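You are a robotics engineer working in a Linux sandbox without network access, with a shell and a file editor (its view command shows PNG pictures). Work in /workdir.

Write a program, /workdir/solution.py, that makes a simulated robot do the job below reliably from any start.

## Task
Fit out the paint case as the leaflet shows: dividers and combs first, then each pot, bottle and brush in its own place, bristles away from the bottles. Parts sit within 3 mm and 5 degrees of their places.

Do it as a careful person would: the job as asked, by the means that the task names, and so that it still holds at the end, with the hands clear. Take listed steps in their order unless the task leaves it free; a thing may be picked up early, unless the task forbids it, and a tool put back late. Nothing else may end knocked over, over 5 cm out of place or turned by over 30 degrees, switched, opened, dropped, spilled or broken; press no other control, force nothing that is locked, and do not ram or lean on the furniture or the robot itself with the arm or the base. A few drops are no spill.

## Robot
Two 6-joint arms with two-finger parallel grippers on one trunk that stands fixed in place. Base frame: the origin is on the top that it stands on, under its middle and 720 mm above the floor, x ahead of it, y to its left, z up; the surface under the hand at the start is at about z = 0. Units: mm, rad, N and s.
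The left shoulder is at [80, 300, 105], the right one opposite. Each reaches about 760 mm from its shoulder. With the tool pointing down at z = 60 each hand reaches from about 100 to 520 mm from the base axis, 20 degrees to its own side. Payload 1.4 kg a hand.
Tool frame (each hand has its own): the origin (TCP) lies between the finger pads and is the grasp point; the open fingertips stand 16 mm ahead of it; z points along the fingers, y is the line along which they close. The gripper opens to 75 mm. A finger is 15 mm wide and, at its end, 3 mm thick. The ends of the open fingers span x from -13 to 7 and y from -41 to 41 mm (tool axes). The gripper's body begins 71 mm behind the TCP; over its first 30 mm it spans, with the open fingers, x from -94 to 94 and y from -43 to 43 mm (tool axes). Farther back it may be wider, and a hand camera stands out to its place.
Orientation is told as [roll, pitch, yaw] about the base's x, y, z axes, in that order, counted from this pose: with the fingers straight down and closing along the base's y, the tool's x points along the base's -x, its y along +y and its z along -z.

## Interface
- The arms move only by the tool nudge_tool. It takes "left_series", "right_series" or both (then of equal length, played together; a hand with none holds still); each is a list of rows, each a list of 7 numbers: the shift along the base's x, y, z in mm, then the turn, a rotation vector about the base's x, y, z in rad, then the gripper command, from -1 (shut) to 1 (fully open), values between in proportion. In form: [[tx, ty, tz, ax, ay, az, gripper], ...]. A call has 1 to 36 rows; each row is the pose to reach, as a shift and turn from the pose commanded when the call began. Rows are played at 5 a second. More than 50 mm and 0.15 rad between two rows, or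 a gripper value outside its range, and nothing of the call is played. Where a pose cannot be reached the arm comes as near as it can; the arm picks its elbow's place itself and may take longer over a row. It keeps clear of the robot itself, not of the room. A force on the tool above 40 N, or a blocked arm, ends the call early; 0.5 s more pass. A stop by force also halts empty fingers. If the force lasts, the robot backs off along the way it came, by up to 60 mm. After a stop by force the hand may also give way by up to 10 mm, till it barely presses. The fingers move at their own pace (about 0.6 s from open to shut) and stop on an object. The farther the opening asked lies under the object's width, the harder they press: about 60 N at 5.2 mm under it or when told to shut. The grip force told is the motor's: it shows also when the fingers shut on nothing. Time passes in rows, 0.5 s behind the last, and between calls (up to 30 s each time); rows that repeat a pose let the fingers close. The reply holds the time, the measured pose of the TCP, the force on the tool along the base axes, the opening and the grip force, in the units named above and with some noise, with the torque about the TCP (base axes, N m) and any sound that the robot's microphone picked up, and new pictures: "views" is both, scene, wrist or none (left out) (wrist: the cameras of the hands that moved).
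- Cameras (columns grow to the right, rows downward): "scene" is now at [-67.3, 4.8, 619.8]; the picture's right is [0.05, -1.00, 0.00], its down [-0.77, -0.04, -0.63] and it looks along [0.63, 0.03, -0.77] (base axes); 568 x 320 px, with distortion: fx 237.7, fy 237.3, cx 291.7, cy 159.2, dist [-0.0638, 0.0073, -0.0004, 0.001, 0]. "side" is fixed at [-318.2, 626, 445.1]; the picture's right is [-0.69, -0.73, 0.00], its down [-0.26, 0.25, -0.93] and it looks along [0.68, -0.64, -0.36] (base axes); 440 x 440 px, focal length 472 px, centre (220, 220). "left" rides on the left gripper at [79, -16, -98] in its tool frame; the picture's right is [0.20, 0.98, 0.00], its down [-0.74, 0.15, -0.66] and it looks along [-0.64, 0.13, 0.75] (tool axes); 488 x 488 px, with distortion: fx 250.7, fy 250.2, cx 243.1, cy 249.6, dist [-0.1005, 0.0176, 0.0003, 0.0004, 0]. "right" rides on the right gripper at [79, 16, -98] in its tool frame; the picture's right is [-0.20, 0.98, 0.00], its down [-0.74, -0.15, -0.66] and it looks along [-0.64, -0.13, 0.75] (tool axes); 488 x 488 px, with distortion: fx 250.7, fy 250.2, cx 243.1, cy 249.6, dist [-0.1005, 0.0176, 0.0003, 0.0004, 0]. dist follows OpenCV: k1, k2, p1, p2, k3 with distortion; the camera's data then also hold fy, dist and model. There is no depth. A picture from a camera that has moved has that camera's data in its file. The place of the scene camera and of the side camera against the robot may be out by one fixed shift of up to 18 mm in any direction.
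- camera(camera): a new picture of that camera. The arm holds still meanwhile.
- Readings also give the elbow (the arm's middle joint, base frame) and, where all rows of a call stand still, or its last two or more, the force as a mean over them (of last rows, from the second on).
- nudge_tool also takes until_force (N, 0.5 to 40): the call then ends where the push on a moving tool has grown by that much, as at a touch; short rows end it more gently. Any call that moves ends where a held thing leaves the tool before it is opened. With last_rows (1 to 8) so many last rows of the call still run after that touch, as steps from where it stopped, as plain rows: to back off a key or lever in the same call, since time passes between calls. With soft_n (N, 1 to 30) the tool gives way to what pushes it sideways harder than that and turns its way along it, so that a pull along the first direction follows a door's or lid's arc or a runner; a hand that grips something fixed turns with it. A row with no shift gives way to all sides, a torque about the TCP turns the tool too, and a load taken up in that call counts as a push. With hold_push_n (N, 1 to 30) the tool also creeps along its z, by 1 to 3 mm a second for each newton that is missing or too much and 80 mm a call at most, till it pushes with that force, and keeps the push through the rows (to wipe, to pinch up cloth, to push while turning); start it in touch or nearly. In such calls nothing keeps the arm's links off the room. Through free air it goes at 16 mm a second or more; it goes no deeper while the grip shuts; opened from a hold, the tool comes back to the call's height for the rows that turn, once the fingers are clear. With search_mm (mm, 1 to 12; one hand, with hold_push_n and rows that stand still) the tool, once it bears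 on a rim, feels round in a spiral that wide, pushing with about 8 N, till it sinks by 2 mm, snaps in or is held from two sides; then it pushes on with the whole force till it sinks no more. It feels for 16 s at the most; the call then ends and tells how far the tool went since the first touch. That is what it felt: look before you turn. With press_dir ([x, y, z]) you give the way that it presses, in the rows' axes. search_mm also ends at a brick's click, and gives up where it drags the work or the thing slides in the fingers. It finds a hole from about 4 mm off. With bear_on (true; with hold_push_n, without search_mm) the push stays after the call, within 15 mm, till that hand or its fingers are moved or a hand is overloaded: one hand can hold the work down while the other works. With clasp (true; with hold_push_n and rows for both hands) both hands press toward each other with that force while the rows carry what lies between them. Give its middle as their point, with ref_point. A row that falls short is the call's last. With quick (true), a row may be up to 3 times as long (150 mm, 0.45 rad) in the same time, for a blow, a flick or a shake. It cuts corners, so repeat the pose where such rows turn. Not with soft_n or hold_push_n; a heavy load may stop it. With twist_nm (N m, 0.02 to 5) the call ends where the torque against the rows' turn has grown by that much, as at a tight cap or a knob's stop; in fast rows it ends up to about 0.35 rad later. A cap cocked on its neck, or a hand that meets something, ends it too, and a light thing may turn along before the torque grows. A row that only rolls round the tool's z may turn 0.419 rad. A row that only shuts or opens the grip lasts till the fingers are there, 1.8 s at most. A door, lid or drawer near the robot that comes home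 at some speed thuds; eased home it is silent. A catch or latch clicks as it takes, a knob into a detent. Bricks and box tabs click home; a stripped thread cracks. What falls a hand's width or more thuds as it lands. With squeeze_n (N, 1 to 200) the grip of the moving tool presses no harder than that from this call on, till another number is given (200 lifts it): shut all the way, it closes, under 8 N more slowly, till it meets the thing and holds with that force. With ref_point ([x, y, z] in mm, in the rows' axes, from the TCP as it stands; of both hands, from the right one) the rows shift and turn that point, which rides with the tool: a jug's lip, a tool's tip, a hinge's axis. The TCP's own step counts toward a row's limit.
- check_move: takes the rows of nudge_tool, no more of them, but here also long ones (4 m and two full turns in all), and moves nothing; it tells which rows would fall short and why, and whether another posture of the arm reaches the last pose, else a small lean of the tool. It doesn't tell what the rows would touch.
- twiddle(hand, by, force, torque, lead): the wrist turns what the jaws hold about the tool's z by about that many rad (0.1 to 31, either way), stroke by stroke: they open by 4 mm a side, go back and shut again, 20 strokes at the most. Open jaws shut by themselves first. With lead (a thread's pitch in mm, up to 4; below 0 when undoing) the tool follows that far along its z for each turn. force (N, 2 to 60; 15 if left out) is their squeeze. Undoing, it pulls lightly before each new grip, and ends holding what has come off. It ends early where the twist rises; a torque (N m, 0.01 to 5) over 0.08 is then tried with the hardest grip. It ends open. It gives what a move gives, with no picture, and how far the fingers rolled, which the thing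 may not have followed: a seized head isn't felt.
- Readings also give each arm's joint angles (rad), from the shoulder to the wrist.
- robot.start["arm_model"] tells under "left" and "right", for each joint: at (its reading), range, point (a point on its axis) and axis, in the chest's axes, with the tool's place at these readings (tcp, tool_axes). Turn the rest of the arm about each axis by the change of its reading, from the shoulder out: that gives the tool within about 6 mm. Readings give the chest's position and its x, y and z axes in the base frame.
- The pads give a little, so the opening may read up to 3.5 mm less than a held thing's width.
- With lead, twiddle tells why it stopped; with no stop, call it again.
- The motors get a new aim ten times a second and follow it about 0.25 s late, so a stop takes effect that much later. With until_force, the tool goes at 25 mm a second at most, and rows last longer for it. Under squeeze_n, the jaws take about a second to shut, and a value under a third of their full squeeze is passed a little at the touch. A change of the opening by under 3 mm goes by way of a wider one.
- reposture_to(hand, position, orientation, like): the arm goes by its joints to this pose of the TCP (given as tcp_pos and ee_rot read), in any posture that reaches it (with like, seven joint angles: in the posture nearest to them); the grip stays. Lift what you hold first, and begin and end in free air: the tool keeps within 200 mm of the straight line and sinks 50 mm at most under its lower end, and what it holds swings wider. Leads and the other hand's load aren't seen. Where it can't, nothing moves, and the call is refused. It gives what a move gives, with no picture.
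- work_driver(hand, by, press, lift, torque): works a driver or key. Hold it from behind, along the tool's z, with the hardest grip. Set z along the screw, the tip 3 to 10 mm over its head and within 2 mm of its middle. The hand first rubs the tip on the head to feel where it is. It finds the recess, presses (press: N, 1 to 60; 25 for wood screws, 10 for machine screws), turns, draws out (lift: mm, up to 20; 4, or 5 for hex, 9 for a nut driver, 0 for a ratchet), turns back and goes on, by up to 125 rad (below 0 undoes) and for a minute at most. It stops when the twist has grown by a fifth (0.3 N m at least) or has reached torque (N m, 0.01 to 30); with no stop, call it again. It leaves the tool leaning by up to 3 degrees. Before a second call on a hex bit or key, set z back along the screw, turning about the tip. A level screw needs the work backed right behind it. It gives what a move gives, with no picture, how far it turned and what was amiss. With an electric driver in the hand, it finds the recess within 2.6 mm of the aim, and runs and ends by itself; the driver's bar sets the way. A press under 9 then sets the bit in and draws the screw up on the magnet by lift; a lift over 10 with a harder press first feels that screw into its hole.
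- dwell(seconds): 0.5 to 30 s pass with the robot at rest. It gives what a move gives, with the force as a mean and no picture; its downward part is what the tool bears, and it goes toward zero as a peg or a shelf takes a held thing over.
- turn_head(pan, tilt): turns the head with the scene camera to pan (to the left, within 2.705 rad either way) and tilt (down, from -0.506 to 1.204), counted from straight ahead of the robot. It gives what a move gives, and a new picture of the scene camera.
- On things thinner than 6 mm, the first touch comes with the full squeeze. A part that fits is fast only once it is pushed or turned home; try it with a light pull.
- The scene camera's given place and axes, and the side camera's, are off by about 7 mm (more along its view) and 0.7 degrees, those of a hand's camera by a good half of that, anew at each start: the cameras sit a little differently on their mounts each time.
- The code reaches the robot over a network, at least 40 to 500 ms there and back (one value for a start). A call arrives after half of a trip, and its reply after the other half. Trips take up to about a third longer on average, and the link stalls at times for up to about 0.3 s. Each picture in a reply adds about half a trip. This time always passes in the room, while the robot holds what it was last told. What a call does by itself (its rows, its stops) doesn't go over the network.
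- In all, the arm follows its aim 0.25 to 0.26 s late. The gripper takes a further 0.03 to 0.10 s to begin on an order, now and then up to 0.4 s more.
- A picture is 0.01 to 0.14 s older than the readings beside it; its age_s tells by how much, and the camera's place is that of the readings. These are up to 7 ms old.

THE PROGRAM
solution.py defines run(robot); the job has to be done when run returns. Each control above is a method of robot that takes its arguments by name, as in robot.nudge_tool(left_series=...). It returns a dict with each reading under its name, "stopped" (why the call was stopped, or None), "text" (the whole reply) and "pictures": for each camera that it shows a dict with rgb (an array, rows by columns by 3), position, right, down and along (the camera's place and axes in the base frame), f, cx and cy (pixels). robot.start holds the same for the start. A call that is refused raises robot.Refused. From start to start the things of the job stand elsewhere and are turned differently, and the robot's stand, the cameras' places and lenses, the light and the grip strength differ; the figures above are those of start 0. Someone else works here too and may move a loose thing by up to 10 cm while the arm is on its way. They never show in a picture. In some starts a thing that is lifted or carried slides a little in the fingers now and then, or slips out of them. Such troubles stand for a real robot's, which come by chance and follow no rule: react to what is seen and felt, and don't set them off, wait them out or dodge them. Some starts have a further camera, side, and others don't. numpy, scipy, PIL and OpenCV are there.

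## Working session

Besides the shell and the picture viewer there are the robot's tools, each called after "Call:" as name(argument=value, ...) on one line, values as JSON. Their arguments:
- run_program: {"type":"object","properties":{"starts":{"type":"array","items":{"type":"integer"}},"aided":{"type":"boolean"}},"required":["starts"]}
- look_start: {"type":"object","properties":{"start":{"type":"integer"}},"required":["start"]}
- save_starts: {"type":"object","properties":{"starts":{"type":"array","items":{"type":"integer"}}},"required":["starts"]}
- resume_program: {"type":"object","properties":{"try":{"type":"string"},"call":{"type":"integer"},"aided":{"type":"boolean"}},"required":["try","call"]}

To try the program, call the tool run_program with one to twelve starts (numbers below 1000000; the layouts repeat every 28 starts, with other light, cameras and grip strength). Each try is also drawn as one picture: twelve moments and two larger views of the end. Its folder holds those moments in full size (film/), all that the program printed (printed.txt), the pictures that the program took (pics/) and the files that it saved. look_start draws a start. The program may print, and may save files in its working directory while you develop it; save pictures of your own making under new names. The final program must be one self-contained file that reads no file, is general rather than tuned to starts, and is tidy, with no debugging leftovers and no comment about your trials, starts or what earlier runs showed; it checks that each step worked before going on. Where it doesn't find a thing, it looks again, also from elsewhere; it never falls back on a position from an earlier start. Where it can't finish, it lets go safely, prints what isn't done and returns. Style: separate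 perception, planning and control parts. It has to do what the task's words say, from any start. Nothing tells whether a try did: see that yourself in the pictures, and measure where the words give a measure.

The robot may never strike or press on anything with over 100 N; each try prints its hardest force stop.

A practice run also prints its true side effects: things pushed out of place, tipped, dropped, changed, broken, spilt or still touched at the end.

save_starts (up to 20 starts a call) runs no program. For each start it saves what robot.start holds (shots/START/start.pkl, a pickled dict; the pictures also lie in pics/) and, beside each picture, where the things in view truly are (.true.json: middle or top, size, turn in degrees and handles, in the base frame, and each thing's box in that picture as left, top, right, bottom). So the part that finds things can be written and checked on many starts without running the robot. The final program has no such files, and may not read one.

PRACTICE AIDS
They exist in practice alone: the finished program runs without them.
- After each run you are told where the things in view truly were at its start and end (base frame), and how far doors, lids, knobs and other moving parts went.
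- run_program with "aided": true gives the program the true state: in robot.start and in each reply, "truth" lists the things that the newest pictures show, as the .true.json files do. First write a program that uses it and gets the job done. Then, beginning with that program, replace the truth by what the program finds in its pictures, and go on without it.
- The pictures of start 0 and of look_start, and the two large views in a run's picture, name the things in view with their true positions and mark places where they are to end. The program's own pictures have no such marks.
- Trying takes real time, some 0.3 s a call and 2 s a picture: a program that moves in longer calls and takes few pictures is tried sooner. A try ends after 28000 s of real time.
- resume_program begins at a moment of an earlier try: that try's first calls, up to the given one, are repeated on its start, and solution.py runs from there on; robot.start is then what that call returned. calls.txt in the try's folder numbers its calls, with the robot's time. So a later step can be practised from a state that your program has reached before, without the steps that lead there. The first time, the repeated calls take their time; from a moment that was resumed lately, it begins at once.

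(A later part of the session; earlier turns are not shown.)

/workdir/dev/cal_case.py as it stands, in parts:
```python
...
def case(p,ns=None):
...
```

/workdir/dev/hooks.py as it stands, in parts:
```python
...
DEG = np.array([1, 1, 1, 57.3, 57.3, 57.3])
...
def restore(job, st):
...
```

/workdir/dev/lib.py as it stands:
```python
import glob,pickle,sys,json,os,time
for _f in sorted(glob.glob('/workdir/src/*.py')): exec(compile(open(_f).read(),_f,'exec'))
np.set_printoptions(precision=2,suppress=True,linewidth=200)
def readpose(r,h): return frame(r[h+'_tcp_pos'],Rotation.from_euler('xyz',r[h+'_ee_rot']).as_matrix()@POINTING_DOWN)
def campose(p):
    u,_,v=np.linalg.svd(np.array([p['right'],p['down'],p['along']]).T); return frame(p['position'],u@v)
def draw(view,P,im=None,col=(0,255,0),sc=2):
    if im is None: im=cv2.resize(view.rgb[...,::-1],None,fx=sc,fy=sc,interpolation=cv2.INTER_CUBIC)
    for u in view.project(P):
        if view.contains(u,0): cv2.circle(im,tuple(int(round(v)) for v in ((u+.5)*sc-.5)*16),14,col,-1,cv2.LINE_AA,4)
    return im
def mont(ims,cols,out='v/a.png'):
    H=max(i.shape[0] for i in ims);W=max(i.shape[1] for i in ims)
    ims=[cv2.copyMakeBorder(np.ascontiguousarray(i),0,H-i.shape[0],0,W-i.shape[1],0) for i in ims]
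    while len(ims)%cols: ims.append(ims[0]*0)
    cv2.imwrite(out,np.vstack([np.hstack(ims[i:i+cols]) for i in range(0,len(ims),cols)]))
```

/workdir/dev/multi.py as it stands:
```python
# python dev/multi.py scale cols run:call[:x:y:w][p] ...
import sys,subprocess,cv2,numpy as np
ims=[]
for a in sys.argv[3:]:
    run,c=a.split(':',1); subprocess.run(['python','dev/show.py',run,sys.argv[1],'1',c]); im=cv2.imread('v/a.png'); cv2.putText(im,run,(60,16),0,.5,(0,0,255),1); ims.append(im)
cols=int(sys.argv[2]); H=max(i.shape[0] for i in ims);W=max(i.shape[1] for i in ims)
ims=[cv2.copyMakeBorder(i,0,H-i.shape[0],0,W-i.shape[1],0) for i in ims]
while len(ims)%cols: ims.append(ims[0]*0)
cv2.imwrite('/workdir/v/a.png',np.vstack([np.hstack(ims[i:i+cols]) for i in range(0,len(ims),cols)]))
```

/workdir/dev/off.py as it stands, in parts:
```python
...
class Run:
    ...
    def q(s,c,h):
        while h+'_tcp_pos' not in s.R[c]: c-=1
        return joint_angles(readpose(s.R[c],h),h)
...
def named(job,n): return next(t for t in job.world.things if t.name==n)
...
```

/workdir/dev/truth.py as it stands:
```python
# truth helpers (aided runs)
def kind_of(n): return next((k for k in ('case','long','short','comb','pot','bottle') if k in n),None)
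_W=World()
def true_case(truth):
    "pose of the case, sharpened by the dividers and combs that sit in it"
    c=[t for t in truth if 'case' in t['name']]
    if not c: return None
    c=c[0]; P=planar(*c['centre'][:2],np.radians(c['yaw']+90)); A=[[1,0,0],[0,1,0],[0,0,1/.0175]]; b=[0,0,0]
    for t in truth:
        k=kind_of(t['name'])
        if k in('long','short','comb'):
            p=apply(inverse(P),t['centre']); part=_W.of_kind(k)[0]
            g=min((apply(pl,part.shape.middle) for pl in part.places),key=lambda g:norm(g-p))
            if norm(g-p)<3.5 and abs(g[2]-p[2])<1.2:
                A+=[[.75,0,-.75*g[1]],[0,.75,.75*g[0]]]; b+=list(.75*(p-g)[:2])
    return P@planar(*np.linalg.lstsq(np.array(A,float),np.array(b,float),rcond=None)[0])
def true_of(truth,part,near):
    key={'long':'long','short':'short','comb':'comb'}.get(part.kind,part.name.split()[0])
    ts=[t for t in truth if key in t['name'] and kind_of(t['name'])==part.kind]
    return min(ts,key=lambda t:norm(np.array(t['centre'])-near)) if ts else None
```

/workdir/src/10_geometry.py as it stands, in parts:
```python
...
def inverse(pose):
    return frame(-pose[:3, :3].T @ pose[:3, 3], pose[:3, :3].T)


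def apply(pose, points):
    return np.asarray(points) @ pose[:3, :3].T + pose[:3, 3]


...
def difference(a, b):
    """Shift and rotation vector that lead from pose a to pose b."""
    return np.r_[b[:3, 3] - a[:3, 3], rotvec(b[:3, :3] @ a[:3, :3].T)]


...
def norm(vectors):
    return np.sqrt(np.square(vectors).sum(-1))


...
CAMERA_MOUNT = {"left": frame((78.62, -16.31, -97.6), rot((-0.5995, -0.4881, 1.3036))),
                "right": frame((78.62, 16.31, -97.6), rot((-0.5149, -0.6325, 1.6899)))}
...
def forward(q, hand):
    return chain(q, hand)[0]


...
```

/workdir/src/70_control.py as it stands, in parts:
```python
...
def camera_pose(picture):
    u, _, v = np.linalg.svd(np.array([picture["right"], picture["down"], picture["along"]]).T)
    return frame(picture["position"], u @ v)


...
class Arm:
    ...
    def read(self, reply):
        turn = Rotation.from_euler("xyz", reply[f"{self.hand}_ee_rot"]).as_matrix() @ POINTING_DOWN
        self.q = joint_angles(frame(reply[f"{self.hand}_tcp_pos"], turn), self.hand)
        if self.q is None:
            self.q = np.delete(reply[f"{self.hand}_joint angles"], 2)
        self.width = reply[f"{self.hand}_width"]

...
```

Call:
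run_program(starts=[13,14,15], aided=true)

```text
start 13: the program ran to its end; ended at 1455 s after 528 calls; force stops 0; side effects: none; picture: runs/025_start13/film.png
truly, at the start (base frame, mm): wooden paint case middle [376.0, 218.0, 22.0], turned -91.0 degrees; long divider middle [199.0, 182.0, 20.0], turned -90.0 degrees; short divider middle [446.0, 590.0, 20.0], turned -77.0 degrees; short divider middle [455.0, 555.0, 20.0], turned -77.0 degrees; short divider middle [463.0, 520.0, 20.0], turned -77.0 degrees; short divider middle [471.0, 485.0, 20.0], turned -77.0 degrees; short divider middle [479.0, 450.0, 20.0], turned -77.0 degrees; brush comb middle [227.0, 328.0, 15.0], turned 2.0 degrees; brush comb middle [366.0, -3.0, 15.0], turned 59.0 degrees; red paint pot middle [142.0, -200.0, 28.0], turned 138.0 degrees; orange paint pot middle [378.0, -117.0, 28.0], turned -154.0 degrees; yellow paint pot middle [131.0, -124.0, 28.0], turned -99.0 degrees; green paint pot middle [283.0, -47.0, 28.0], turned -90.0 degrees; blue paint pot middle [96.0, 57.0, 28.0], turned 106.0 degrees; purple paint pot middle [284.0, -142.0, 28.0], turned -87.0 degrees; oil bottle middle [121.0, -63.0, 37.0], turned 47.0 degrees
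truly, at the end (base frame, mm): wooden paint case middle [376.0, 218.0, 22.0], turned -91.0 degrees; long divider middle [413.0, 218.0, 27.0], turned -91.0 degrees; short divider middle [433.0, 308.0, 27.0], turned -91.0 degrees; short divider middle [432.0, 263.0, 27.0], turned -91.0 degrees; short divider middle [431.0, 218.0, 27.0], turned -91.0 degrees; short divider middle [431.0, 172.0, 27.0], turned -91.0 degrees; short divider middle [430.0, 128.0, 27.0], turned -91.0 degrees; brush comb middle [344.0, 279.0, 20.0], turned -91.0 degrees; brush comb middle [342.0, 184.0, 20.0], turned 89.0 degrees; red paint pot middle [440.0, 332.0, 40.0], turned -72.0 degrees; orange paint pot middle [440.0, 286.0, 40.0], turned -49.0 degrees; yellow paint pot middle [440.0, 241.0, 40.0], turned -70.0 degrees; green paint pot middle [439.0, 197.0, 40.0], turned -89.0 degrees; blue paint pot middle [437.0, 150.0, 40.0], turned 135.0 degrees; purple paint pot middle [438.0, 103.0, 40.0], turned -73.0 degrees; oil bottle middle [316.0, 108.0, 49.0], turned 16.0 degrees
Try 1: the left arm was stopped: out of reach.
Try 1: the right arm can't reach.
Try 2: the right arm can't reach.
Try 3: the right arm can't reach.
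The paint case is fitted out.
calls 528 wall 2372

start 14: the program ran to its end; ended at 1932 s after 740 calls; force stops 0; side effects: none; picture: runs/025_start14/film.png
truly, at the start (base frame, mm): wooden paint case middle [372.0, 33.0, 22.0], turned -88.0 degrees; long divider middle [188.0, 50.0, 20.0], turned -90.0 degrees; short divider middle [442.0, 450.0, 20.0], turned -110.0 degrees; short divider middle [430.0, 416.0, 20.0], turned -110.0 degrees; short divider middle [417.0, 382.0, 20.0], turned -110.0 degrees; short divider middle [405.0, 349.0, 20.0], turned -110.0 degrees; short divider middle [392.0, 315.0, 20.0], turned -110.0 degrees; brush comb middle [238.0, 102.0, 15.0], turned -1.0 degrees; brush comb middle [70.0, 83.0, 15.0], turned 65.0 degrees; red paint pot middle [228.0, -112.0, 28.0], turned 103.0 degrees; orange paint pot middle [519.0, -235.0, 28.0], turned -84.0 degrees; yellow paint pot middle [100.0, -88.0, 28.0], turned -55.0 degrees; green paint pot middle [163.0, -170.0, 28.0], turned -33.0 degrees; blue paint pot middle [296.0, -177.0, 28.0], turned -65.0 degrees; purple paint pot middle [174.0, -304.0, 28.0], turned 161.0 degrees; oil bottle middle [377.0, -337.0, 37.0], turned 179.0 degrees
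truly, at the end (base frame, mm): wooden paint case middle [372.0, 32.0, 22.0], turned -88.0 degrees; long divider middle [409.0, 34.0, 27.0], turned -88.0 degrees; short divider middle [425.0, 124.0, 27.0], turned -88.0 degrees; short divider middle [426.0, 79.0, 27.0], turned -88.0 degrees; short divider middle [428.0, 34.0, 27.0], turned -88.0 degrees; short divider middle [429.0, -10.0, 27.0], turned -89.0 degrees; short divider middle [431.0, -56.0, 27.0], turned -88.0 degrees; brush comb middle [341.0, -4.0, 20.0], turned -88.0 degrees; brush comb middle [338.0, 92.0, 20.0], turned 92.0 degrees; red paint pot middle [432.0, 150.0, 40.0], turned 134.0 degrees; orange paint pot middle [434.0, 101.0, 40.0], turned -22.0 degrees; yellow paint pot middle [435.0, 56.0, 40.0], turned -82.0 degrees; green paint pot middle [434.0, 10.0, 40.0], turned -58.0 degrees; blue paint pot middle [437.0, -33.0, 40.0], turned -32.0 degrees; purple paint pot middle [438.0, -78.0, 40.0], turned -91.0 degrees; oil bottle middle [318.0, -80.0, 49.0], turned -119.0 degrees
Try 1: the yellow pot isn't in its place.
Try 2: the yellow pot isn't in its place.
Try 3: the yellow pot isn't in its place.
Try 4: the yellow pot isn't in its place.
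Try 1: the green pot isn't in its place.
Try 2: the green pot isn't in its place.
Try 3: the green pot isn't in its place.
Try 4: the green pot isn't in its place.
Try 5: the green pot isn't in its place.
Try 1: the blue brush isn't in its place.
Try 1: the red brush isn't in its place.
Try 2: the red brush isn't in its place.
The paint case is fitted out.
calls 740 wall 3327

start 15: the program ran to its end; ended at 1657 s after 671 calls; force stops 0; side effects: none; picture: runs/025_start15/film.png
truly, at the start (base frame, mm): wooden paint case middle [366.0, 215.0, 22.0], turned -94.0 degrees; long divider middle [167.0, 206.0, 20.0], turned -106.0 degrees; short divider middle [430.0, 560.0, 20.0], turned -106.0 degrees; short divider middle [420.0, 525.0, 20.0], turned -106.0 degrees; short divider middle [411.0, 490.0, 20.0], turned -106.0 degrees; short divider middle [401.0, 456.0, 20.0], turned -106.0 degrees; short divider middle [391.0, 421.0, 20.0], turned -106.0 degrees; brush comb middle [232.0, 260.0, 15.0], turned 176.0 degrees; brush comb middle [233.0, 138.0, 15.0], turned 6.0 degrees; red paint pot middle [308.0, 20.0, 28.0], turned 110.0 degrees; orange paint pot middle [66.0, 153.0, 28.0], turned 122.0 degrees; yellow paint pot middle [129.0, -64.0, 28.0], turned -164.0 degrees; green paint pot middle [339.0, -87.0, 28.0], turned 64.0 degrees; blue paint pot middle [265.0, -97.0, 28.0], turned 79.0 degrees; purple paint pot middle [223.0, -179.0, 28.0], turned 132.0 degrees; oil bottle middle [372.0, -21.0, 37.0], turned -142.0 degrees
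truly, at the end (base frame, mm): wooden paint case middle [366.0, 215.0, 22.0], turned -94.0 degrees; long divider middle [403.0, 213.0, 27.0], turned -94.0 degrees; short divider middle [428.0, 301.0, 27.0], turned -94.0 degrees; short divider middle [425.0, 257.0, 27.0], turned -94.0 degrees; short divider middle [422.0, 211.0, 27.0], turned -94.0 degrees; short divider middle [419.0, 166.0, 27.0], turned -94.0 degrees; short divider middle [416.0, 121.0, 27.0], turned -94.0 degrees; brush comb middle [338.0, 278.0, 20.0], turned -94.0 degrees; brush comb middle [331.0, 182.0, 20.0], turned 86.0 degrees; red paint pot middle [435.0, 324.0, 40.0], turned 164.0 degrees; orange paint pot middle [434.0, 279.0, 40.0], turned -122.0 degrees; yellow paint pot middle [430.0, 235.0, 40.0], turned -94.0 degrees; green paint pot middle [428.0, 190.0, 40.0], turned 45.0 degrees; blue paint pot middle [424.0, 144.0, 40.0], turned 74.0 degrees; purple paint pot middle [421.0, 99.0, 40.0], turned 143.0 degrees; oil bottle middle [300.0, 109.0, 49.0], turned -147.0 degrees
Try 1: the left arm was stopped: out of reach.
Try 2: the left arm was stopped: out of reach.
Try 3: the left arm was stopped: out of reach.
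Try 4: the left arm was stopped: stopped in row 4 (left hand): the held thing left the tool; the commanded pose is now the measured one.
The orange pot slipped out of the fingers.
Try 5: the left arm was stopped: stopped in row 1 (left hand): the held thing left the tool; the commanded pose is now the measured one.
The orange pot slipped out of the fingers.
Try 6: the left arm was stopped: out of reach.
Try 7: the left arm was stopped: out of reach.
Try 1: the right arm can't reach.
Try 2: the right arm can't reach.
Try 3: the right arm can't reach.
Try 4: the right arm fell short.
Try 5: the right arm can't reach.
Try 6: the right arm can't reach.
Try 7: the right arm can't reach.
Try 1: the blue brush isn't in its place.
Try 1: the red brush doesn't go in.
Try 1: the left arm fell short.
Try 2: the left arm was stopped: out of reach.
Try 3: the left arm was stopped: out of reach.
Try 1: the green brush isn't in its place.
The paint case is fitted out.
calls 671 wall 2880
```

```bash
cd /workdir; for s in 13 14 15; do echo == $s; grep -E "checkpoint (calib|prepared)" runs/025_start$s/log.txt; done; grep -v "locate" runs/025_start15/log.txt | awk '$1>=255 && $1<=330' | cut -c1-260 | head -60
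```

```text
== 13
74 checkpoint calibrated wall 311
117 checkpoint prepared wall 488
== 14
35 checkpoint calibrated wall 164
74 checkpoint prepared wall 326
== 15
57 checkpoint calibrated wall 239
104 checkpoint prepared wall 426
255   measured comb 2 [-0.16 -0.03  0.27 -0.02  0.34 -0.05]
255 inspected comb 2 [-0.16 -0.03  0.27 -0.02  0.34 -0.05]
255 checkpoint done comb 2 wall 1010
255 plan red pot left 0.09 False [ 0.   0.  56.   0.  -0.3  0. ]
258 at grip [ 1.6  -0.11  0.68 -0.24 -0.04 -0.11]
259 width 34.70 [ 1.9  -0.    0.68 -0.23 -0.04 -0.11]
262 checkpoint lined up red pot wall 1033
263   over [-0.6   0.22 -1.93]
264   step 0 [-1.12 -1.11 -0.53] slack 5 [-0.12  0.12 -0.05]
265   home 0.10 [-0.43 -1.18  0.1   0.02 -0.09 -0.02]
269   measured red pot [-1.41 -0.78 -0.06 -0.01  0.01 -0.  ]
272   measured red pot [-1.19 -1.08 -0.02  0.01  0.01 -0.  ]
276   measured red pot [-1.3  -1.02 -0.05  0.    0.01  0.  ]
276 inspected red pot [-1.3  -1.02 -0.05  0.    0.01 -0.  ]
276 checkpoint done red pot wall 1091
276 plan orange pot left 0.80 False [ 0.   0.  56.   0.  -0.3  0. ]
281 !! nudge_tool None ["left hand out of reach, approached as far as the arm can: row 5 (row 5: the arm would meet the robot's body; short by 7.0 mm and 0.0 rad)"]
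281 TROUBLE orange pot the left arm was stopped: out of reach
283 plan orange pot left 0.81 False [ 0.    0.   56.    0.   -0.45  0.  ]
286 !! nudge_tool None ["left hand out of reach, approached as far as the arm can: row 6 (row 6: the arm would meet the robot's body; short by 8.0 mm and 0.0 rad)"]
286 TROUBLE orange pot the left arm was stopped: out of reach
288 plan orange pot left 0.85 False [ 0.   0.  56.   0.  -0.3  0. ]
291 !! nudge_tool None ["left hand out of reach, approached as far as the arm can: row 5 (row 5: the arm would meet the robot's body; short by 11.0 mm and 0.0 rad)"]
291 TROUBLE orange pot the left arm was stopped: out of reach
293 plan orange pot left 0.91 False [ 0.    0.   56.    0.   -0.15  0.  ]
298 at grip [-0.03 -0.86  0.61 -0.32  0.24 -0.19]
299 width 34.60 [-0.21 -0.85  0.69 -0.27  0.39 -0.09]
300 !! nudge_tool stopped in row 4 (left hand): the held thing left the tool; the commanded pose is now the measured one []
300 TROUBLE orange pot the left arm was stopped: stopped in row 4 (left hand): the held thing left the tool; the commanded pose is now the measured one
304 plan orange pot left 0.93 False [ 0.    0.   56.    0.   -0.15  0.  ]
307 at grip [-1.27 -0.06 -1.01 -0.09  0.03 -0.2 ]
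308 width 34.60 [-1.15 -0.06 -0.91 -0.1   0.03 -0.08]
310 !! nudge_tool stopped in row 1 (left hand): the held thing left the tool; the commanded pose is now the measured one []
310 TROUBLE orange pot the left arm was stopped: stopped in row 1 (left hand): the held thing left the tool; the commanded pose is now the measured one
316 plan orange pot left 0.99 False [ 0.    0.   56.    0.   -0.15  0.  ]
321 !! nudge_tool None ["left hand out of reach, approached as far as the arm can: row 5 (row 5: the arm would meet the robot's body; short by 6.0 mm and 0.0 rad)"]
321 TROUBLE orange pot the left arm was stopped: out of reach
323 plan orange pot left 1.05 False [ 0.  0. 56.  0.  0.  0.]
326 !! nudge_tool None ["left hand out of reach, approached as far as the arm can: row 5 (row 5: the arm would meet the robot's body; short by 3.0 mm and 0.0 rad)"]
326 TROUBLE orange pot the left arm was stopped: out of reach
328 checkpoint done orange pot wall 1265
328 plan yellow pot left 0.36 False [ 0.   0.  56.   0.  -0.3  0. ]
```

```bash
cd /workdir; grep -B7 "TROUBLE" runs/025_start13/log.txt | grep -v locate | cut -c1-250;  grep -E "(yellow|green) pot" runs/025_start14/log.txt | grep -E "plan|measured|inspected|lined" | cut -c1-120 | head -50
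```

```text
260   measured comb 2 [-0.3   0.03  0.61  0.    0.34 -0.01]
260 inspected comb 2 [-0.3   0.03  0.61  0.    0.34 -0.01]
260 checkpoint done comb 2 wall 1074
260 plan red pot left 0.89 False [ 0.   0.  56.   0.  -0.6  0. ]
264 !! nudge_tool None ["left hand out of reach, approached as far as the arm can: row 8 (row 8: the arm would meet the robot's body; short by 4.0 mm and 0.035 rad)"]
264 TROUBLE red pot the left arm was stopped: out of reach
--
388 plan brown bottle right 0.33 False [ 0.    0.   50.    0.   -0.45  0.  ]
395 at grip [-1.38 -0.52 -1.18 -0.2   0.4  -0.02]
396 width 30.90 [-1.09 -0.53 -1.24 -0.16  0.29 -0.02]
399 checkpoint lined up brown bottle wall 1683
399 TROUBLE brown bottle the right arm can't reach
401 checkpoint lined up brown bottle wall 1694
401 TROUBLE brown bottle the right arm can't reach
403 checkpoint lined up brown bottle wall 1705
403 TROUBLE brown bottle the right arm can't reach
273 plan yellow pot right 0.70 False [ 0.    0.   56.    0.   -0.45  0.  ]
288 checkpoint lined up yellow pot wall 1128
297   measured yellow pot [ 2.04 -1.54  0.01  0.    0.    0.  ]
304   measured yellow pot [ 1.95 -1.67  0.   -0.    0.   -0.  ]
306   measured yellow pot [ 1.97 -1.69  0.01 -0.    0.01 -0.  ]
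306 inspected yellow pot [ 1.97 -1.67  0.01 -0.    0.   -0.  ]
306 plan yellow pot left 0.35 False [ 0.   0.  56.   0.  -0.3  0. ]
313 checkpoint lined up yellow pot wall 1240
321   measured yellow pot [-0.65  2.15 -0.01 -0.01  0.   -0.  ]
323   measured yellow pot [-0.64  2.26 -0.07 -0.    0.    0.  ]
326   measured yellow pot [-0.46  2.18  0.01 -0.   -0.   -0.  ]
326 inspected yellow pot [-0.64  2.18 -0.01 -0.    0.   -0.  ]
326 plan yellow pot left 0.33 False [ 0.   0.  56.   0.  -0.3  0. ]
333 checkpoint lined up yellow pot wall 1326
340   measured yellow pot [-1.93 -1.1  -0.01  0.   -0.    0.  ]
342   measured yellow pot [-1.99 -1.16 -0.05  0.   -0.01  0.  ]
344   measured yellow pot [-1.93 -0.9   0.05 -0.   -0.   -0.  ]
344 inspected yellow pot [-1.93 -1.1  -0.01  0.   -0.    0.  ]
344 plan yellow pot left 0.32 False [ 0.   0.  56.   0.  -0.3  0. ]
351 checkpoint lined up yellow pot wall 1410
359   measured yellow pot [ 0.8   2.56  0.01 -0.   -0.    0.  ]
361   measured yellow pot [ 0.91  2.41 -0.01 -0.    0.    0.  ]
363   measured yellow pot [ 0.82  2.29 -0.01  0.    0.01 -0.  ]
363 inspected yellow pot [ 0.82  2.41 -0.01 -0.    0.    0.  ]
363 plan yellow pot left 0.37 False [ 0.   0.  56.   0.  -0.3  0. ]
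370 checkpoint lined up yellow pot wall 1489
378   measured yellow pot [ 1.17 -1.16 -0.   -0.    0.   -0.  ]
380   measured yellow pot [ 1.11 -1.19 -0.01 -0.    0.   -0.  ]
382   measured yellow pot [ 1.17 -1.11  0.    0.    0.    0.  ]
382 inspected yellow pot [ 1.17 -1.16 -0.   -0.    0.   -0.  ]
382 plan green pot right 0.31 False [ 0.   0.  56.   0.  -0.3  0. ]
398 checkpoint lined up green pot wall 1607
407   measured green pot [ 4.23 -1.56  0.03  0.    0.01  0.  ]
409   measured green pot [ 3.77 -1.51 -0.03  0.    0.01 -0.  ]
413   measured green pot [ 4.05 -1.28  0.02 -0.    0.01 -0.  ]
413 inspected green pot [ 4.05 -1.51  0.02  0.    0.01 -0.  ]
413 plan green pot right 0.53 False [ 0.   0.  56.   0.  -0.3  0. ]
421 checkpoint lined up green pot wall 1705
430   measured green pot [-0.25  2.58  0.01 -0.01  0.    0.  ]
432   measured green pot [-0.35  2.37  0.02 -0.02 -0.   -0.  ]
434   measured green pot [-0.56  2.57  0.02  0.   -0.01 -0.  ]
434 inspected green pot [-0.35  2.57  0.02 -0.01 -0.   -0.  ]
434 plan green pot right 0.28 False [ 0.   0.  56.   0.  -0.3  0. ]
442 checkpoint lined up green pot wall 1802
449   measured green pot [-2.98 -1.57 -0.03 -0.   -0.    0.  ]
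451   measured green pot [-2.97 -1.46 -0.03  0.   -0.    0.  ]
453   measured green pot [-2.99 -1.44 -0.01  0.02 -0.    0.  ]
453 inspected green pot [-2.98 -1.46 -0.03  0.   -0.    0.  ]
453 plan green pot right 0.32 False [ 0.   0.  56.   0.  -0.3  0. ]
461 checkpoint lined up green pot wall 1895
```

```bash
cd /workdir; cat dev/tr.py; grep -v "locate \['case" runs/025_start14/log.txt | awk '$1>=326 && $1<=360' | cut -c1-140; python dev/tr.py 025_start14 yellow 326 363
```

```text
# python dev/tr.py run name c0 c1 : truth of a thing by call
import pickle,sys
L=pickle.load(open('/workdir/runs/%s/log.pkl'%sys.argv[1],'rb'))
for c,n,k,r in L['replies']:
    if int(sys.argv[3])<=c<=int(sys.argv[4]) and 'time' in r:
        h='left' if 'left_series' in k else 'right'
        t=[x for x in r.get('truth',[]) if sys.argv[2] in x['name']]
        t=sorted(t,key=lambda x:sum((a-b)**2 for a,b in zip(x['centre'],r[h+'_tcp_pos'])))[:1]
        print(c,h,[ (x['centre'],x['yaw'],x.get('tilt')) for x in t], 'w',r.get(h+'_width'), r.get(h+'_tcp_pos'), r['time'], len(k.get(h+'_series',[])), r['stopped'] or '')
326   locate ['yellow pot'] e0.90 c0.36 s1.19 sh0.61 [-0.72  0.32  0.71  0.41  0.29 -0.  ] 0.3s
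326   locate ['yellow pot'] e0.89 c0.37 s1.19 sh0.61 [-1.87  1.22  0.01  0.   -0.   -0.  ] 0.3s
326   measured yellow pot [-0.46  2.18  0.01 -0.   -0.   -0.  ]
326 inspected yellow pot [-0.64  2.18 -0.01 -0.    0.   -0.  ]
326 TROUBLE yellow pot the yellow pot isn't in its place
326 plan yellow pot left 0.33 False [ 0.   0.  56.   0.  -0.3  0. ]
328   locate ['yellow pot'] e0.88 c0.43 s1.23 sh0.61 [-0.39 -0.38  0.13 -0.27  0.2  -0.  ] 0.3s
329 at grip [ 0.61 -0.    1.61 -0.05 -0.13  0.08]
330 width 34.90 [ 0.71 -0.2   1.23 -0.11 -0.16  0.19]
333   locate ['yellow pot'] e0.82 c0.42 s1.00 sh0.92 [ 1.43  0.02  1.11 -0.22 -0.56 -0.  ] 0.5s
333 checkpoint lined up yellow pot wall 1326
334   over [-1.47 -0.58 -0.67]
335   step 0 [-1.67  0.21 -0.09] slack 5 [0.11 0.06 0.18]
336   home -0.05 [-1.1  -0.68 -0.05 -0.05 -0.1   0.18]
340   locate ['yellow pot'] e0.93 c0.38 s1.24 sh0.70 [-0.06 -1.65 -0.36  0.41 -0.26 -0.  ] 0.4s
340   locate ['yellow pot'] e0.92 c0.38 s1.23 sh0.69 [-0.58 -2.14 -0.01  0.   -0.    0.  ] 0.3s
340   measured yellow pot [-1.93 -1.1  -0.01  0.   -0.    0.  ]
342   locate ['yellow pot'] e0.89 c0.44 s1.30 sh0.65 [ 0.01 -0.31  0.07 -0.25  0.02  0.  ] 0.4s
342   locate ['yellow pot'] e0.91 c0.43 s1.30 sh0.65 [-0.58 -2.22 -0.05  0.   -0.    0.  ] 0.4s
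342   measured yellow pot [-1.99 -1.16 -0.05  0.   -0.01  0.  ]
344   locate ['yellow pot'] e0.78 c0.35 s1.11 sh0.61 [-0.62  0.05  0.75 -0.2  -0.11 -0.  ] 0.4s
344   locate ['yellow pot'] e0.79 c0.35 s1.10 sh0.61 [-0.73 -2.    0.05  0.   -0.01 -0.  ] 0.2s
344   measured yellow pot [-1.93 -0.9   0.05 -0.   -0.   -0.  ]
344 inspected yellow pot [-1.93 -1.1  -0.01  0.   -0.    0.  ]
344 TROUBLE yellow pot the yellow pot isn't in its place
344 plan yellow pot left 0.32 False [ 0.   0.  56.   0.  -0.3  0. ]
346   locate ['yellow pot'] e0.91 c0.41 s1.27 sh0.64 [ 0.12 -0.13 -0.4   0.19  0.31 -0.  ] 0.4s
347 at grip [ 0.56  0.16  0.74 -0.11 -0.13  0.33]
348 width 34.70 [ 0.26  0.05  0.63 -0.06 -0.1   0.22]
351   locate ['yellow pot'] e0.87 c0.44 s1.01 sh0.94 [-0.41  0.14  0.33 -0.11 -0.22 -0.  ] 0.6s
351 checkpoint lined up yellow pot wall 1410
353   over [ 0.62 -0.04  0.81]
354   step 0 [ 0.7   1.29 -0.52] slack 5 [ 0.03  0.09 -0.  ]
355   home 0.58 [-0.03  0.85  0.59  0.02  0.09  0.11]
359   locate ['yellow pot'] e0.90 c0.37 s1.19 sh0.69 [-1.08  2.32  0.06 -0.06 -0.21  0.  ] 0.2s
359   locate ['yellow pot'] e0.93 c0.37 s1.21 sh0.69 [-1.24  2.37  0.01 -0.   -0.    0.  ] 0.2s
359   measured yellow pot [ 0.8   2.56  0.01 -0.   -0.    0.  ]
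327 left [([433.0, 59.0, 40.0], -128.0, 0)] w 49.8 [427.0, 79.4, 130.4] 814.7 7 
329 left [([433.0, 59.0, 40.0], -128.0, 0)] w 49.8 [436.2, 64.4, 67.3] 820.8 14 
330 left [([434.0, 60.0, 41.0], -126.0, 0)] w 34.9 [436.3, 64.2, 66.9] 822.1 2 
331 left [([434.0, 60.0, 65.0], -127.0, 1)] w 34.9 [435.8, 64.6, 91.2] 823.6 4 
332 left [([434.0, 59.0, 103.0], -112.0, 1)] w 34.9 [436.0, 63.1, 128.7] 825.0 3 
334 left [([432.0, 56.0, 76.0], -112.0, 0)] w 34.9 [434.0, 60.8, 101.7] 830.5 11 
335 left [([432.0, 57.0, 61.0], -112.0, 1)] w 34.9 [433.9, 61.5, 87.3] 833.2 10 
336 left [([432.0, 56.0, 40.0], -112.0, 0)] w 34.9 [434.4, 60.8, 66.3] 836.3 12 
337 left [([432.0, 56.0, 40.0], -112.0, 0)] w 45.9 [434.3, 61.1, 66.2] 837.8 2 
338 left [([432.0, 56.0, 40.0], -112.0, 0)] w 45.9 [421.3, 72.3, 123.3] 839.9 7 
339 left [([432.0, 56.0, 40.0], -112.0, 0)] w 45.9 [392.0, 41.9, 130.2] 841.2 3 
341 left [([432.0, 56.0, 40.0], -112.0, 0)] w 74.8 [433.0, 67.9, 123.1] 846.8 5 
343 left [([432.0, 56.0, 40.0], -112.0, 0)] w 74.8 [433.4, 65.0, 157.4] 852.8 9 
345 left [([432.0, 56.0, 40.0], -112.0, 0)] w 49.9 [427.3, 78.3, 127.9] 858.3 5 
347 left [([432.0, 56.0, 40.0], -112.0, 0)] w 49.9 [434.5, 60.2, 66.3] 864.4 14 
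348 left [([432.0, 56.0, 40.0], -112.0, 0)] w 34.7 [434.2, 60.1, 66.2] 865.7 2 
349 left [([430.0, 57.0, 61.0], -112.0, 1)] w 34.7 [432.2, 61.1, 87.3] 867.2 4 
350 left [([431.0, 56.0, 105.0], -98.0, 0)] w 34.7 [434.5, 61.5, 131.1] 868.5 3 
352 left [([433.0, 59.0, 75.0], -96.0, 1)] w 34.7 [436.0, 63.3, 101.6] 874.1 10 
353 left [([435.0, 58.0, 77.0], -97.0, 0)] w 34.7 [437.3, 62.2, 103.2] 876.4 8 
354 left [([434.0, 59.0, 60.0], -96.0, 1)] w 34.7 [437.6, 63.6, 86.9] 879.1 10 
355 left [([434.0, 59.0, 41.0], -96.0, 0)] w 34.7 [437.0, 63.2, 67.0] 882.2 12 
356 left [([434.0, 60.0, 40.0], -96.0, 0)] w 45.5 [438.2, 62.5, 67.0] 883.4 2 
357 left [([434.0, 60.0, 40.0], -96.0, 0)] w 45.5 [425.6, 73.2, 123.7] 885.5 7 
358 left [([434.0, 60.0, 40.0], -96.0, 0)] w 45.5 [398.4, 41.6, 131.8] 886.9 3 
360 left [([434.0, 60.0, 40.0], -96.0, 0)] w 74.7 [426.6, 80.7, 126.7] 891.3 5 
362 left [([434.0, 60.0, 40.0], -96.0, 0)] w 74.7 [445.3, 96.7, 131.8] 896.1 8 
```

```bash
cd /workdir; cat > dev/loose.py <<'E'
# python dev/loose.py run : joint-based residual at home against the measured error, for pots and brushes
import sys,glob,re,numpy as np
np.set_printoptions(precision=1,suppress=True,linewidth=200)
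A={'pot':[],'brush':[]}
for d in sorted(glob.glob('/workdir/runs/'+sys.argv[1]+'_*')):
    home=None; trim={}
    for l in open(d+'/log.txt'):
        m=re.match(r'\d+ plan .* (left|right) ',l)
        if m: hand=m[1]
        m=re.match(r'\d+ +home \S+ \[(.*)\]',l)
        if m: home=np.array(m[1].split(),float)
        m=re.match(r'(\d+) inspected (\w+ (pot|brush)) \[(.*)\]',l)
        if m and home is not None:
            e=np.array(m[4].split(),float); A[m[3]].append(np.r_[home[:3],e[:2],e[:2]-home[:2]])
            if len(sys.argv)>2 and np.abs(A[m[3]][-1][5:]).max()>float(sys.argv[2]): print(d[-7:],m[1],m[2],hand,home[:3],e[:2],e[:2]-home[:2])
            home=None
for k,a in A.items():
    a=np.array(a); print(k,len(a),'home xyz, measured xy, diff xy: mean',a.mean(0),'sd',a.std(0))
E
python dev/loose.py 025 1.2; python dev/tr.py 025_start15 orange 296 316
```

```text
start13 285 red pot left [ 2.3 -0.   1.3] [0.6 1. ] [-1.7  1. ]
start13 388 purple pot left [ 1.4 -2.3  0.5] [ 1.8 -0.8] [0.4 1.5]
start13 489 blue brush left [ 1.1 -1.8  0.8] [ 0.7 -0.4] [-0.4  1.4]
start13 521 red brush left [ 1.3 -1.1  2.4] [-0.8  0.2] [-2.1  1.3]
start14 242 red pot left [0.8 0.4 0.6] [0.9 1.9] [0.1 1.5]
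start14 273 orange pot right [-0.3  0.3  1.6] [ 1.5 -1.3] [ 1.8 -1.7]
start14 306 yellow pot right [ 0.  -0.9  0.2] [ 2.  -1.7] [ 1.9 -0.8]
start14 363 yellow pot left [-0.   0.8  0.6] [0.8 2.4] [0.8 1.6]
start14 413 green pot right [ 0.5 -0.7 -1.1] [ 4.  -1.5] [ 3.5 -0.8]
start14 453 green pot right [-2.6 -0.2  2.7] [-3.  -1.5] [-0.4 -1.2]
start14 474 green pot right [-1.6 -1.  -2.5] [2.2 1.5] [3.8 2.5]
start14 493 green pot right [-2.  -0.9 -3.8] [3.1 1.8] [5.  2.7]
start14 512 green pot right [-2.7 -1.8 -1.2] [-1.4 -1.1] [1.3 0.7]
start14 627 blue brush left [ 0.4 -0.3  3.8] [ 0.8 -2.3] [ 0.4 -2. ]
start14 641 blue brush left [0.1 1.3 1.8] [ 0.7 -0. ] [ 0.6 -1.3]
start14 674 red brush left [ 0.7 -0.1  2.5] [ 0.9 -2.4] [ 0.2 -2.3]
start14 706 red brush right [0.4 1.4 3.5] [0.7 3. ] [0.3 1.6]
start14 728 red brush right [-1.5 -0.5  0.7] [-0.  -0.2] [1.5 0.2]
start15 369 green pot left [ 1.8 -0.9  1.6] [1.6 0.9] [-0.2  1.8]
start15 649 green brush left [ 1.7 -1.1 -0.1] [ 0.3 -2.4] [-1.4 -1.4]
pot 27 home xyz, measured xy, diff xy: mean [ 0.2 -0.1  0.3  0.7  0.4  0.5  0.5] sd [1.4 1.  1.3 1.5 1.3 1.5 1.1]
brush 18 home xyz, measured xy, diff xy: mean [ 0.7 -0.2  1.6  0.4 -0.5 -0.3 -0.3] sd [0.7 1.4 1.2 0.5 1.5 0.8 1.1]
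297 left [([66.0, 153.0, 28.0], 122.0, 0)] w 49.7 [72.9, 164.8, 51.5] 715.7 14 
298 left [([66.0, 153.0, 28.0], 122.0, 0)] w 49.7 [73.4, 160.6, 56.0] 718.0 8 
299 left [([66.0, 153.0, 28.0], 122.0, 0)] w 34.6 [73.2, 160.6, 56.1] 719.7 2 
300 left [([67.0, 154.0, 28.0], 124.0, 0)] w 0.0 [73.4, 161.6, 80.7] 721.8 4 stopped in row 4 (left hand): the held thing left the tool; the commanded pose is now the measured one
301 left [([67.0, 154.0, 28.0], 124.0, 0)] w 20.1 [73.4, 161.6, 80.7] 723.0 2 
302 left [([67.0, 154.0, 28.0], 124.0, 0)] w 20.1 [70.0, 171.9, 140.1] 725.1 7 
303 left [([67.0, 154.0, 28.0], 124.0, 0)] w 74.7 [60.8, 81.9, 129.6] 728.2 10 
305 left [([67.0, 154.0, 28.0], 124.0, 0)] w 49.8 [68.0, 170.8, 113.0] 735.8 8 
307 left [([67.0, 154.0, 28.0], 124.0, 0)] w 49.8 [73.2, 163.5, 54.7] 740.2 14 
308 left [([67.0, 154.0, 28.0], 124.0, 0)] w 34.6 [73.3, 163.5, 54.8] 741.5 2 
309 left [([68.0, 156.0, 28.0], 123.0, 0)] w 0.0 [74.2, 163.0, 79.6] 742.9 4 
310 left [([68.0, 156.0, 28.0], 123.0, 0)] w 0.0 [74.7, 162.5, 80.4] 743.9 14 stopped in row 1 (left hand): the held thing left the tool; the commanded pose is now the measured one
311 left [([68.0, 156.0, 28.0], 123.0, 0)] w 20.1 [74.3, 162.5, 80.3] 745.1 2 
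312 left [([68.0, 156.0, 28.0], 123.0, 0)] w 20.1 [67.3, 171.9, 138.1] 747.0 6 
313 left [([68.0, 156.0, 28.0], 123.0, 0)] w 75.0 [98.8, 154.7, 150.4] 750.4 10 
314 left [([68.0, 156.0, 28.0], 123.0, 0)] w 75.0 [94.7, 86.4, 178.4] 753.0 10 
315 left [([68.0, 156.0, 28.0], 123.0, 0)] w 75.0 [93.8, 84.9, 178.8] 753.8 1 
```

```bash
cd /workdir; grep -B3 "lined up green pot" runs/025_start14/log.txt | grep -v "^--" | cut -c1-130;  python dev/multi.py 2.2 3 025_start14:398:130:100:260 025_start14:482:130:100:260 025_start14:421:130:100:260
```

```text
396   locate ['case'] e0.77 c0.69 s1.60 sh0.79 [-8.92 -7.29  1.78  0.2  -0.02  0.01] 2.0s
398   locate ['green pot'] e0.78 c0.60 s0.84 sh0.94 [-0.76  0.01  0.28  0.07  0.35 -0.  ] 0.6s
398   locate ['case'] e0.78 c0.69 s1.63 sh0.79 [-0.19  0.4   1.84  0.23 -0.01 -0.  ] 2.0s
398 checkpoint lined up green pot wall 1607
418 width 34.80 [-0.13  0.59  2.13  0.22  0.    0.17]
421   locate ['green pot'] e0.88 c0.57 s0.91 sh0.94 [ 0.4  -0.03 -0.45 -0.01 -0.2  -0.  ] 0.5s
421   locate ['case'] e0.78 c0.70 s1.65 sh0.82 [-1.02  1.66  0.55  0.14  0.11  0.12] 2.0s
421 checkpoint lined up green pot wall 1705
439 width 34.60 [ 1.09  0.47 -0.69  0.01 -0.28  0.16]
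442   locate ['green pot'] e0.85 c0.58 s0.87 sh0.91 [ 1.45 -0.13  0.02  0.11 -0.   -0.  ] 0.6s
442   locate ['case'] e0.77 c0.72 s1.66 sh0.81 [-2.04 -0.31 -1.79 -0.2   0.32  0.08] 2.0s
442 checkpoint lined up green pot wall 1802
458 width 34.90 [-0.63 -0.22  1.64  0.13 -0.08  0.23]
461   locate ['green pot'] e0.86 c0.59 s0.88 sh0.91 [ 1.55 -0.04  0.26  0.03  0.11 -0.  ] 0.6s
461   locate ['case'] e0.77 c0.72 s1.58 sh0.79 [ 2.38  4.2   3.58  0.65 -0.51  0.25] 2.1s
461 checkpoint lined up green pot wall 1895
478 width 34.60 [ 0.36  0.18  1.15  0.14 -0.05  0.08]
481   locate ['green pot'] e0.81 c0.57 s0.88 sh0.93 [ 0.81  0.02 -2.14  0.04 -0.31  0.  ] 0.6s
481   locate ['case'] e0.77 c0.73 s1.58 sh0.78 [ 4.6   3.35  5.12  0.56 -0.79 -0.11] 2.0s
481 checkpoint lined up green pot wall 1982
498 width 34.80 [ 0.54 -0.13 -0.22  0.09  0.03 -0.12]
501   locate ['green pot'] e0.87 c0.59 s0.91 sh0.91 [ 1.86  0.07 -0.74  0.04 -0.84  0.  ] 0.4s
501   locate ['case'] e0.76 c0.71 s1.64 sh0.82 [ 0.04  2.45  1.53  0.08 -0.27  0.18] 1.6s
501 checkpoint lined up green pot wall 2072Traceback (most recent call last):
  File "/workdir/dev/show.py", line 10, in <module>
    c=int(a); im=cv2.imread(files[shots.index(c)]); wrist=im.shape[0]==im.shape[1]
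                                  ~~~~~~~~~~~^^^
ValueError: 482 is not in list
```

View /workdir/v/a.png

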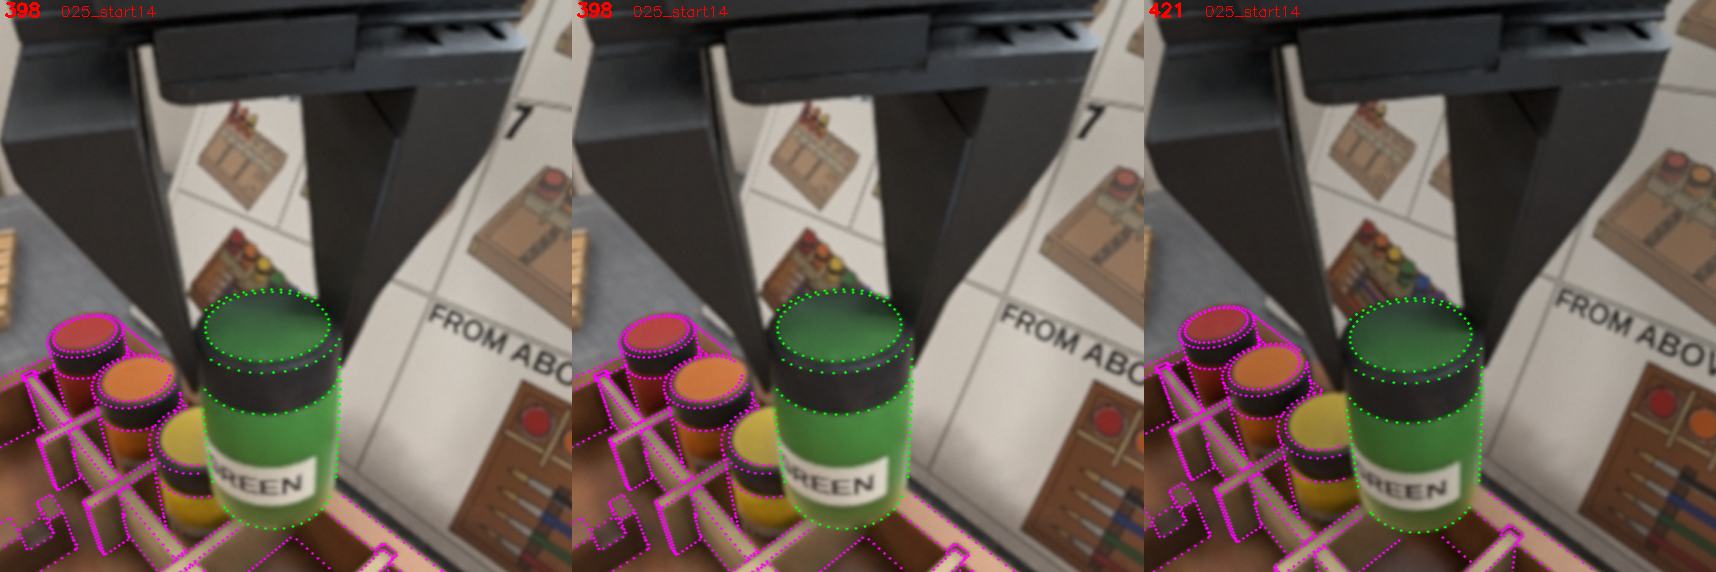

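```bash
cd /workdir; export OMP_NUM_THREADS=1; cat > dev/track.py <<'E'
# python dev/track.py run name call n : true minus estimated position of a held part in the case, from a line-up on
exec(open('dev/off.py').read()); exec(open('dev/truth.py').read())
R=Run(sys.argv[1])
for c0 in map(int,sys.argv[4:]):
    restore(R.job,R.dir+'/state_%d.pkl'%c0); p=named(R.job,sys.argv[2]); arm=p.holder; case=R.job.world.case
    for c in range(c0,c0+int(sys.argv[3])):
        r=R.R[c]; n,k=R.K[c]
        if not r.get('truth'): continue
        C=true_case(r['truth']); arm.q=R.q(c,arm.hand); est=apply(inverse(case.pose)@p.pose,p.shape.middle); t=true_of(r['truth'],p,apply(C,est))
        print(c,n[:6],len(k.get(arm.hand+'_series',[])),'est',(est-apply(p.place,p.shape.middle)).round(1),'true-est',(apply(inverse(C),t['centre'])-est).round(1),'w',r.get(arm.hand+'_width'),'q',arm.q.round(3),r.get('time'))
    print()
E
python dev/track.py 025_start14 "green pot" 8 398 481 461
```

```text
398 camera 0 est [-1.8  2.3 68.9] true-est [-0.4 -0.7 -0.1] w None q [ 0.7   0.81  0.61  1.34  1.43 -0.31] None
399 nudge_ 10 est [-1.3 -0.4 36.7] true-est [ 2.  -0.2  1.1] w 34.5 q [ 0.7   0.75  0.84  1.18  1.43 -0.31] 987.0
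400 nudge_ 8 est [-0.9  1.4 38.8] true-est [ 2.6 -1.   1. ] w 34.5 q [ 0.7   0.75  0.83  1.18  1.43 -0.31] 989.4
401 nudge_ 8 est [ 0.1  1.1 32.9] true-est [ 2.6 -0.8  0.9] w 34.5 q [ 0.7   0.76  0.84  1.17  1.42 -0.31] 991.7
402 nudge_ 10 est [ 0.  -1.7 20.3] true-est [2.6 0.1 1.5] w 34.5 q [ 0.69  0.74  0.92  1.11  1.43 -0.32] 994.4
403 nudge_ 12 est [ 0.4 -0.6 -1.1] true-est [ 3.2 -1.   0.9] w 34.5 q [ 0.7   0.72  1.03  1.01  1.43 -0.32] 997.5
404 nudge_ 2 est [ 0.7 -0.9 -1.1] true-est [ 2.9 -0.7  0.9] w 45.5 q [ 0.69  0.72  1.03  1.01  1.43 -0.32] 998.8
405 nudge_ 6 est [ -8.  -16.6  55.2] true-est [ 11.6  15.  -55.4] w 45.5 q [ 0.68  0.68  0.88  1.21  1.43 -0.33] 1000.7

481 camera 0 est [-2.9 -2.7 53. ] true-est [ 0.5 -0.2  1.8] w None q [ 0.7   0.81  0.63  1.34  1.42 -0.32] None
482 nudge_ 10 est [-3.8 -1.5 29.6] true-est [3.5 2.6 4.2] w 34.6 q [ 0.7   0.76  0.82  1.2   1.43 -0.31] 1187.5
483 nudge_ 8 est [-1.3 -0.9 36.9] true-est [3.1 3.  4.9] w 34.6 q [ 0.7   0.74  0.82  1.2   1.43 -0.32] 1189.8
484 nudge_ 10 est [-1.4 -0.6 20.9] true-est [3.2 2.7 4.9] w 34.6 q [ 0.7   0.74  0.89  1.14  1.43 -0.32] 1192.5
485 nudge_ 12 est [-1.8 -0.7 -3.7] true-est [4.6 2.7 4.5] w 34.6 q [ 0.7   0.73  1.    1.04  1.43 -0.31] 1195.6
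486 nudge_ 2 est [-1.5 -0.2 -3.1] true-est [4.3 2.2 2.9] w 45.8 q [ 0.7   0.73  1.    1.04  1.43 -0.31] 1196.9
487 nudge_ 6 est [ -9.3 -13.1  53.4] true-est [ 12.1  15.1 -53.6] w 45.8 q [ 0.69  0.69  0.85  1.23  1.43 -0.32] 1198.8
488 nudge_ 3 est [-47.3   6.7  60.9] true-est [ 50.1  -4.7 -61.1] w 45.8 q [ 0.78  0.6   0.95  1.2   1.45 -0.24] 1200.1

461 camera 0 est [-2.6 -3.1 57.3] true-est [1.2 0.6 0.5] w None q [ 0.69  0.78  0.68  1.32  1.42 -0.32] None
462 nudge_ 10 est [-3.1  1.8 32.3] true-est [2.9 1.7 2.5] w 34.9 q [ 0.7   0.74  0.86  1.17  1.42 -0.32] 1140.7
463 nudge_ 8 est [ 0.2 -0.4 38.5] true-est [2.6 2.7 3.3] w 34.9 q [ 0.7   0.73  0.85  1.18  1.42 -0.32] 1143.0
464 nudge_ 8 est [ 0.1 -0.9 38.1] true-est [2.6 2.2 2.7] w 34.9 q [ 0.69  0.73  0.85  1.18  1.42 -0.31] 1145.3
465 nudge_ 11 est [-0.6  0.4 18.7] true-est [3.4 1.6 3.1] w 34.9 q [ 0.7   0.72  0.94  1.1   1.42 -0.32] 1148.2
466 nudge_ 12 est [-1.6 -0.9 -2.4] true-est [3.3 1.9 3.2] w 34.9 q [ 0.7   0.7   1.06  1.    1.42 -0.32] 1151.3
467 nudge_ 2 est [-1.6  0.2 -2.6] true-est [3.3 0.9 2.4] w 45.8 q [ 0.7   0.7   1.06  1.    1.42 -0.32] 1152.6
468 nudge_ 6 est [-10.2 -15.7  50.2] true-est [ 11.9  16.8 -50.4] w 45.8 q [ 0.68  0.65  0.93  1.18  1.42 -0.33] 1154.5
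```

```bash
cd /workdir; export OMP_NUM_THREADS=1; cat > dev/t.py <<'E'
exec(open('dev/off.py').read())
for run in ('024_start1','024_start6','024_start8','025_start13','025_start14','025_start15'):
    R=Run(run); out=[]; M={'left':[],'right':[]}
    for c in R.shots:
        n,k=R.K[c]
        if n!='camera': continue
        h=k['camera']; cam=camera_pose(R.R[c]['pictures'][h]); tool=forward(R.q(c,h),h)
        M[h].append(difference(CAMERA_MOUNT[h],inverse(tool)@cam))
        out.append(norm(difference(tool,cam@inverse(CAMERA_MOUNT[h]))[:3]))
    print(run,len(out),np.percentile(out,[10,50,75,90,97,100]),[np.median(m,0)*DEG for m in M.values()])
print(R.R[c].keys(),R.R[c]['pictures'][h], R.R[c]['text'][:400])
E
python dev/t.py
```

```text
024_start1 61 [0.25 0.44 0.59 0.85 1.31 1.49] [array([ 0.11, -0.12,  0.13,  0.04,  0.03, -0.  ]), array([-0.73,  0.11,  0.22, -0.02,  0.06,  0.01])]
024_start6 17 [0.31 0.69 1.63 1.73 1.82 1.91] [array([ 0.48,  0.03,  0.1 , -0.06, -0.05,  0.03]), array([ 0.43, -1.24, -0.86,  0.05, -0.06, -0.03])]
024_start8 71 [0.52 1.15 1.63 1.77 1.88 1.97] [array([ 0.19,  0.24,  0.44,  0.02,  0.08, -0.05]), array([ 1.11, -0.13, -0.99, -0.05,  0.05, -0.01])]
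025_start13 116 [0.25 0.48 0.97 1.34 1.71 8.56] [array([ 0.05,  0.11,  0.23,  0.01, -0.06,  0.  ]), array([ 0.42,  0.64, -0.8 ,  0.07, -0.01, -0.04])]
025_start14 166 [0.25 0.83 1.2  1.34 1.55 4.75] [array([ 0.1 , -0.07,  0.18, -0.01, -0.02,  0.  ]), array([-0.93,  0.45, -0.12,  0.01,  0.  , -0.02])]
025_start15 142 [0.31 0.55 0.76 1.3  1.64 1.83] [array([0.04, 0.05, 0.32, 0.01, 0.  , 0.07]), array([ 0.38,  1.27,  0.32,  0.04, -0.01,  0.07])]
dict_keys(['stopped', 'text', 'taken', 'truth', 'pictures', 'wall']) {'position': array([186.3, 200.6, 167.4]), 'right': array([-0.44,  0.88,  0.16]), 'down': array([0.35, 0.  , 0.94]), 'along': array([ 0.83,  0.47, -0.31]), 'f': 250.7, 'cx': 243.1, 'cy': 249.6, 'fy': 250.2, 'dist': array([-0.1 ,  0.02,  0.  ,  0.  ,  0.  ]), 'model': 'radial', 'age_s': 0.019} taken
```

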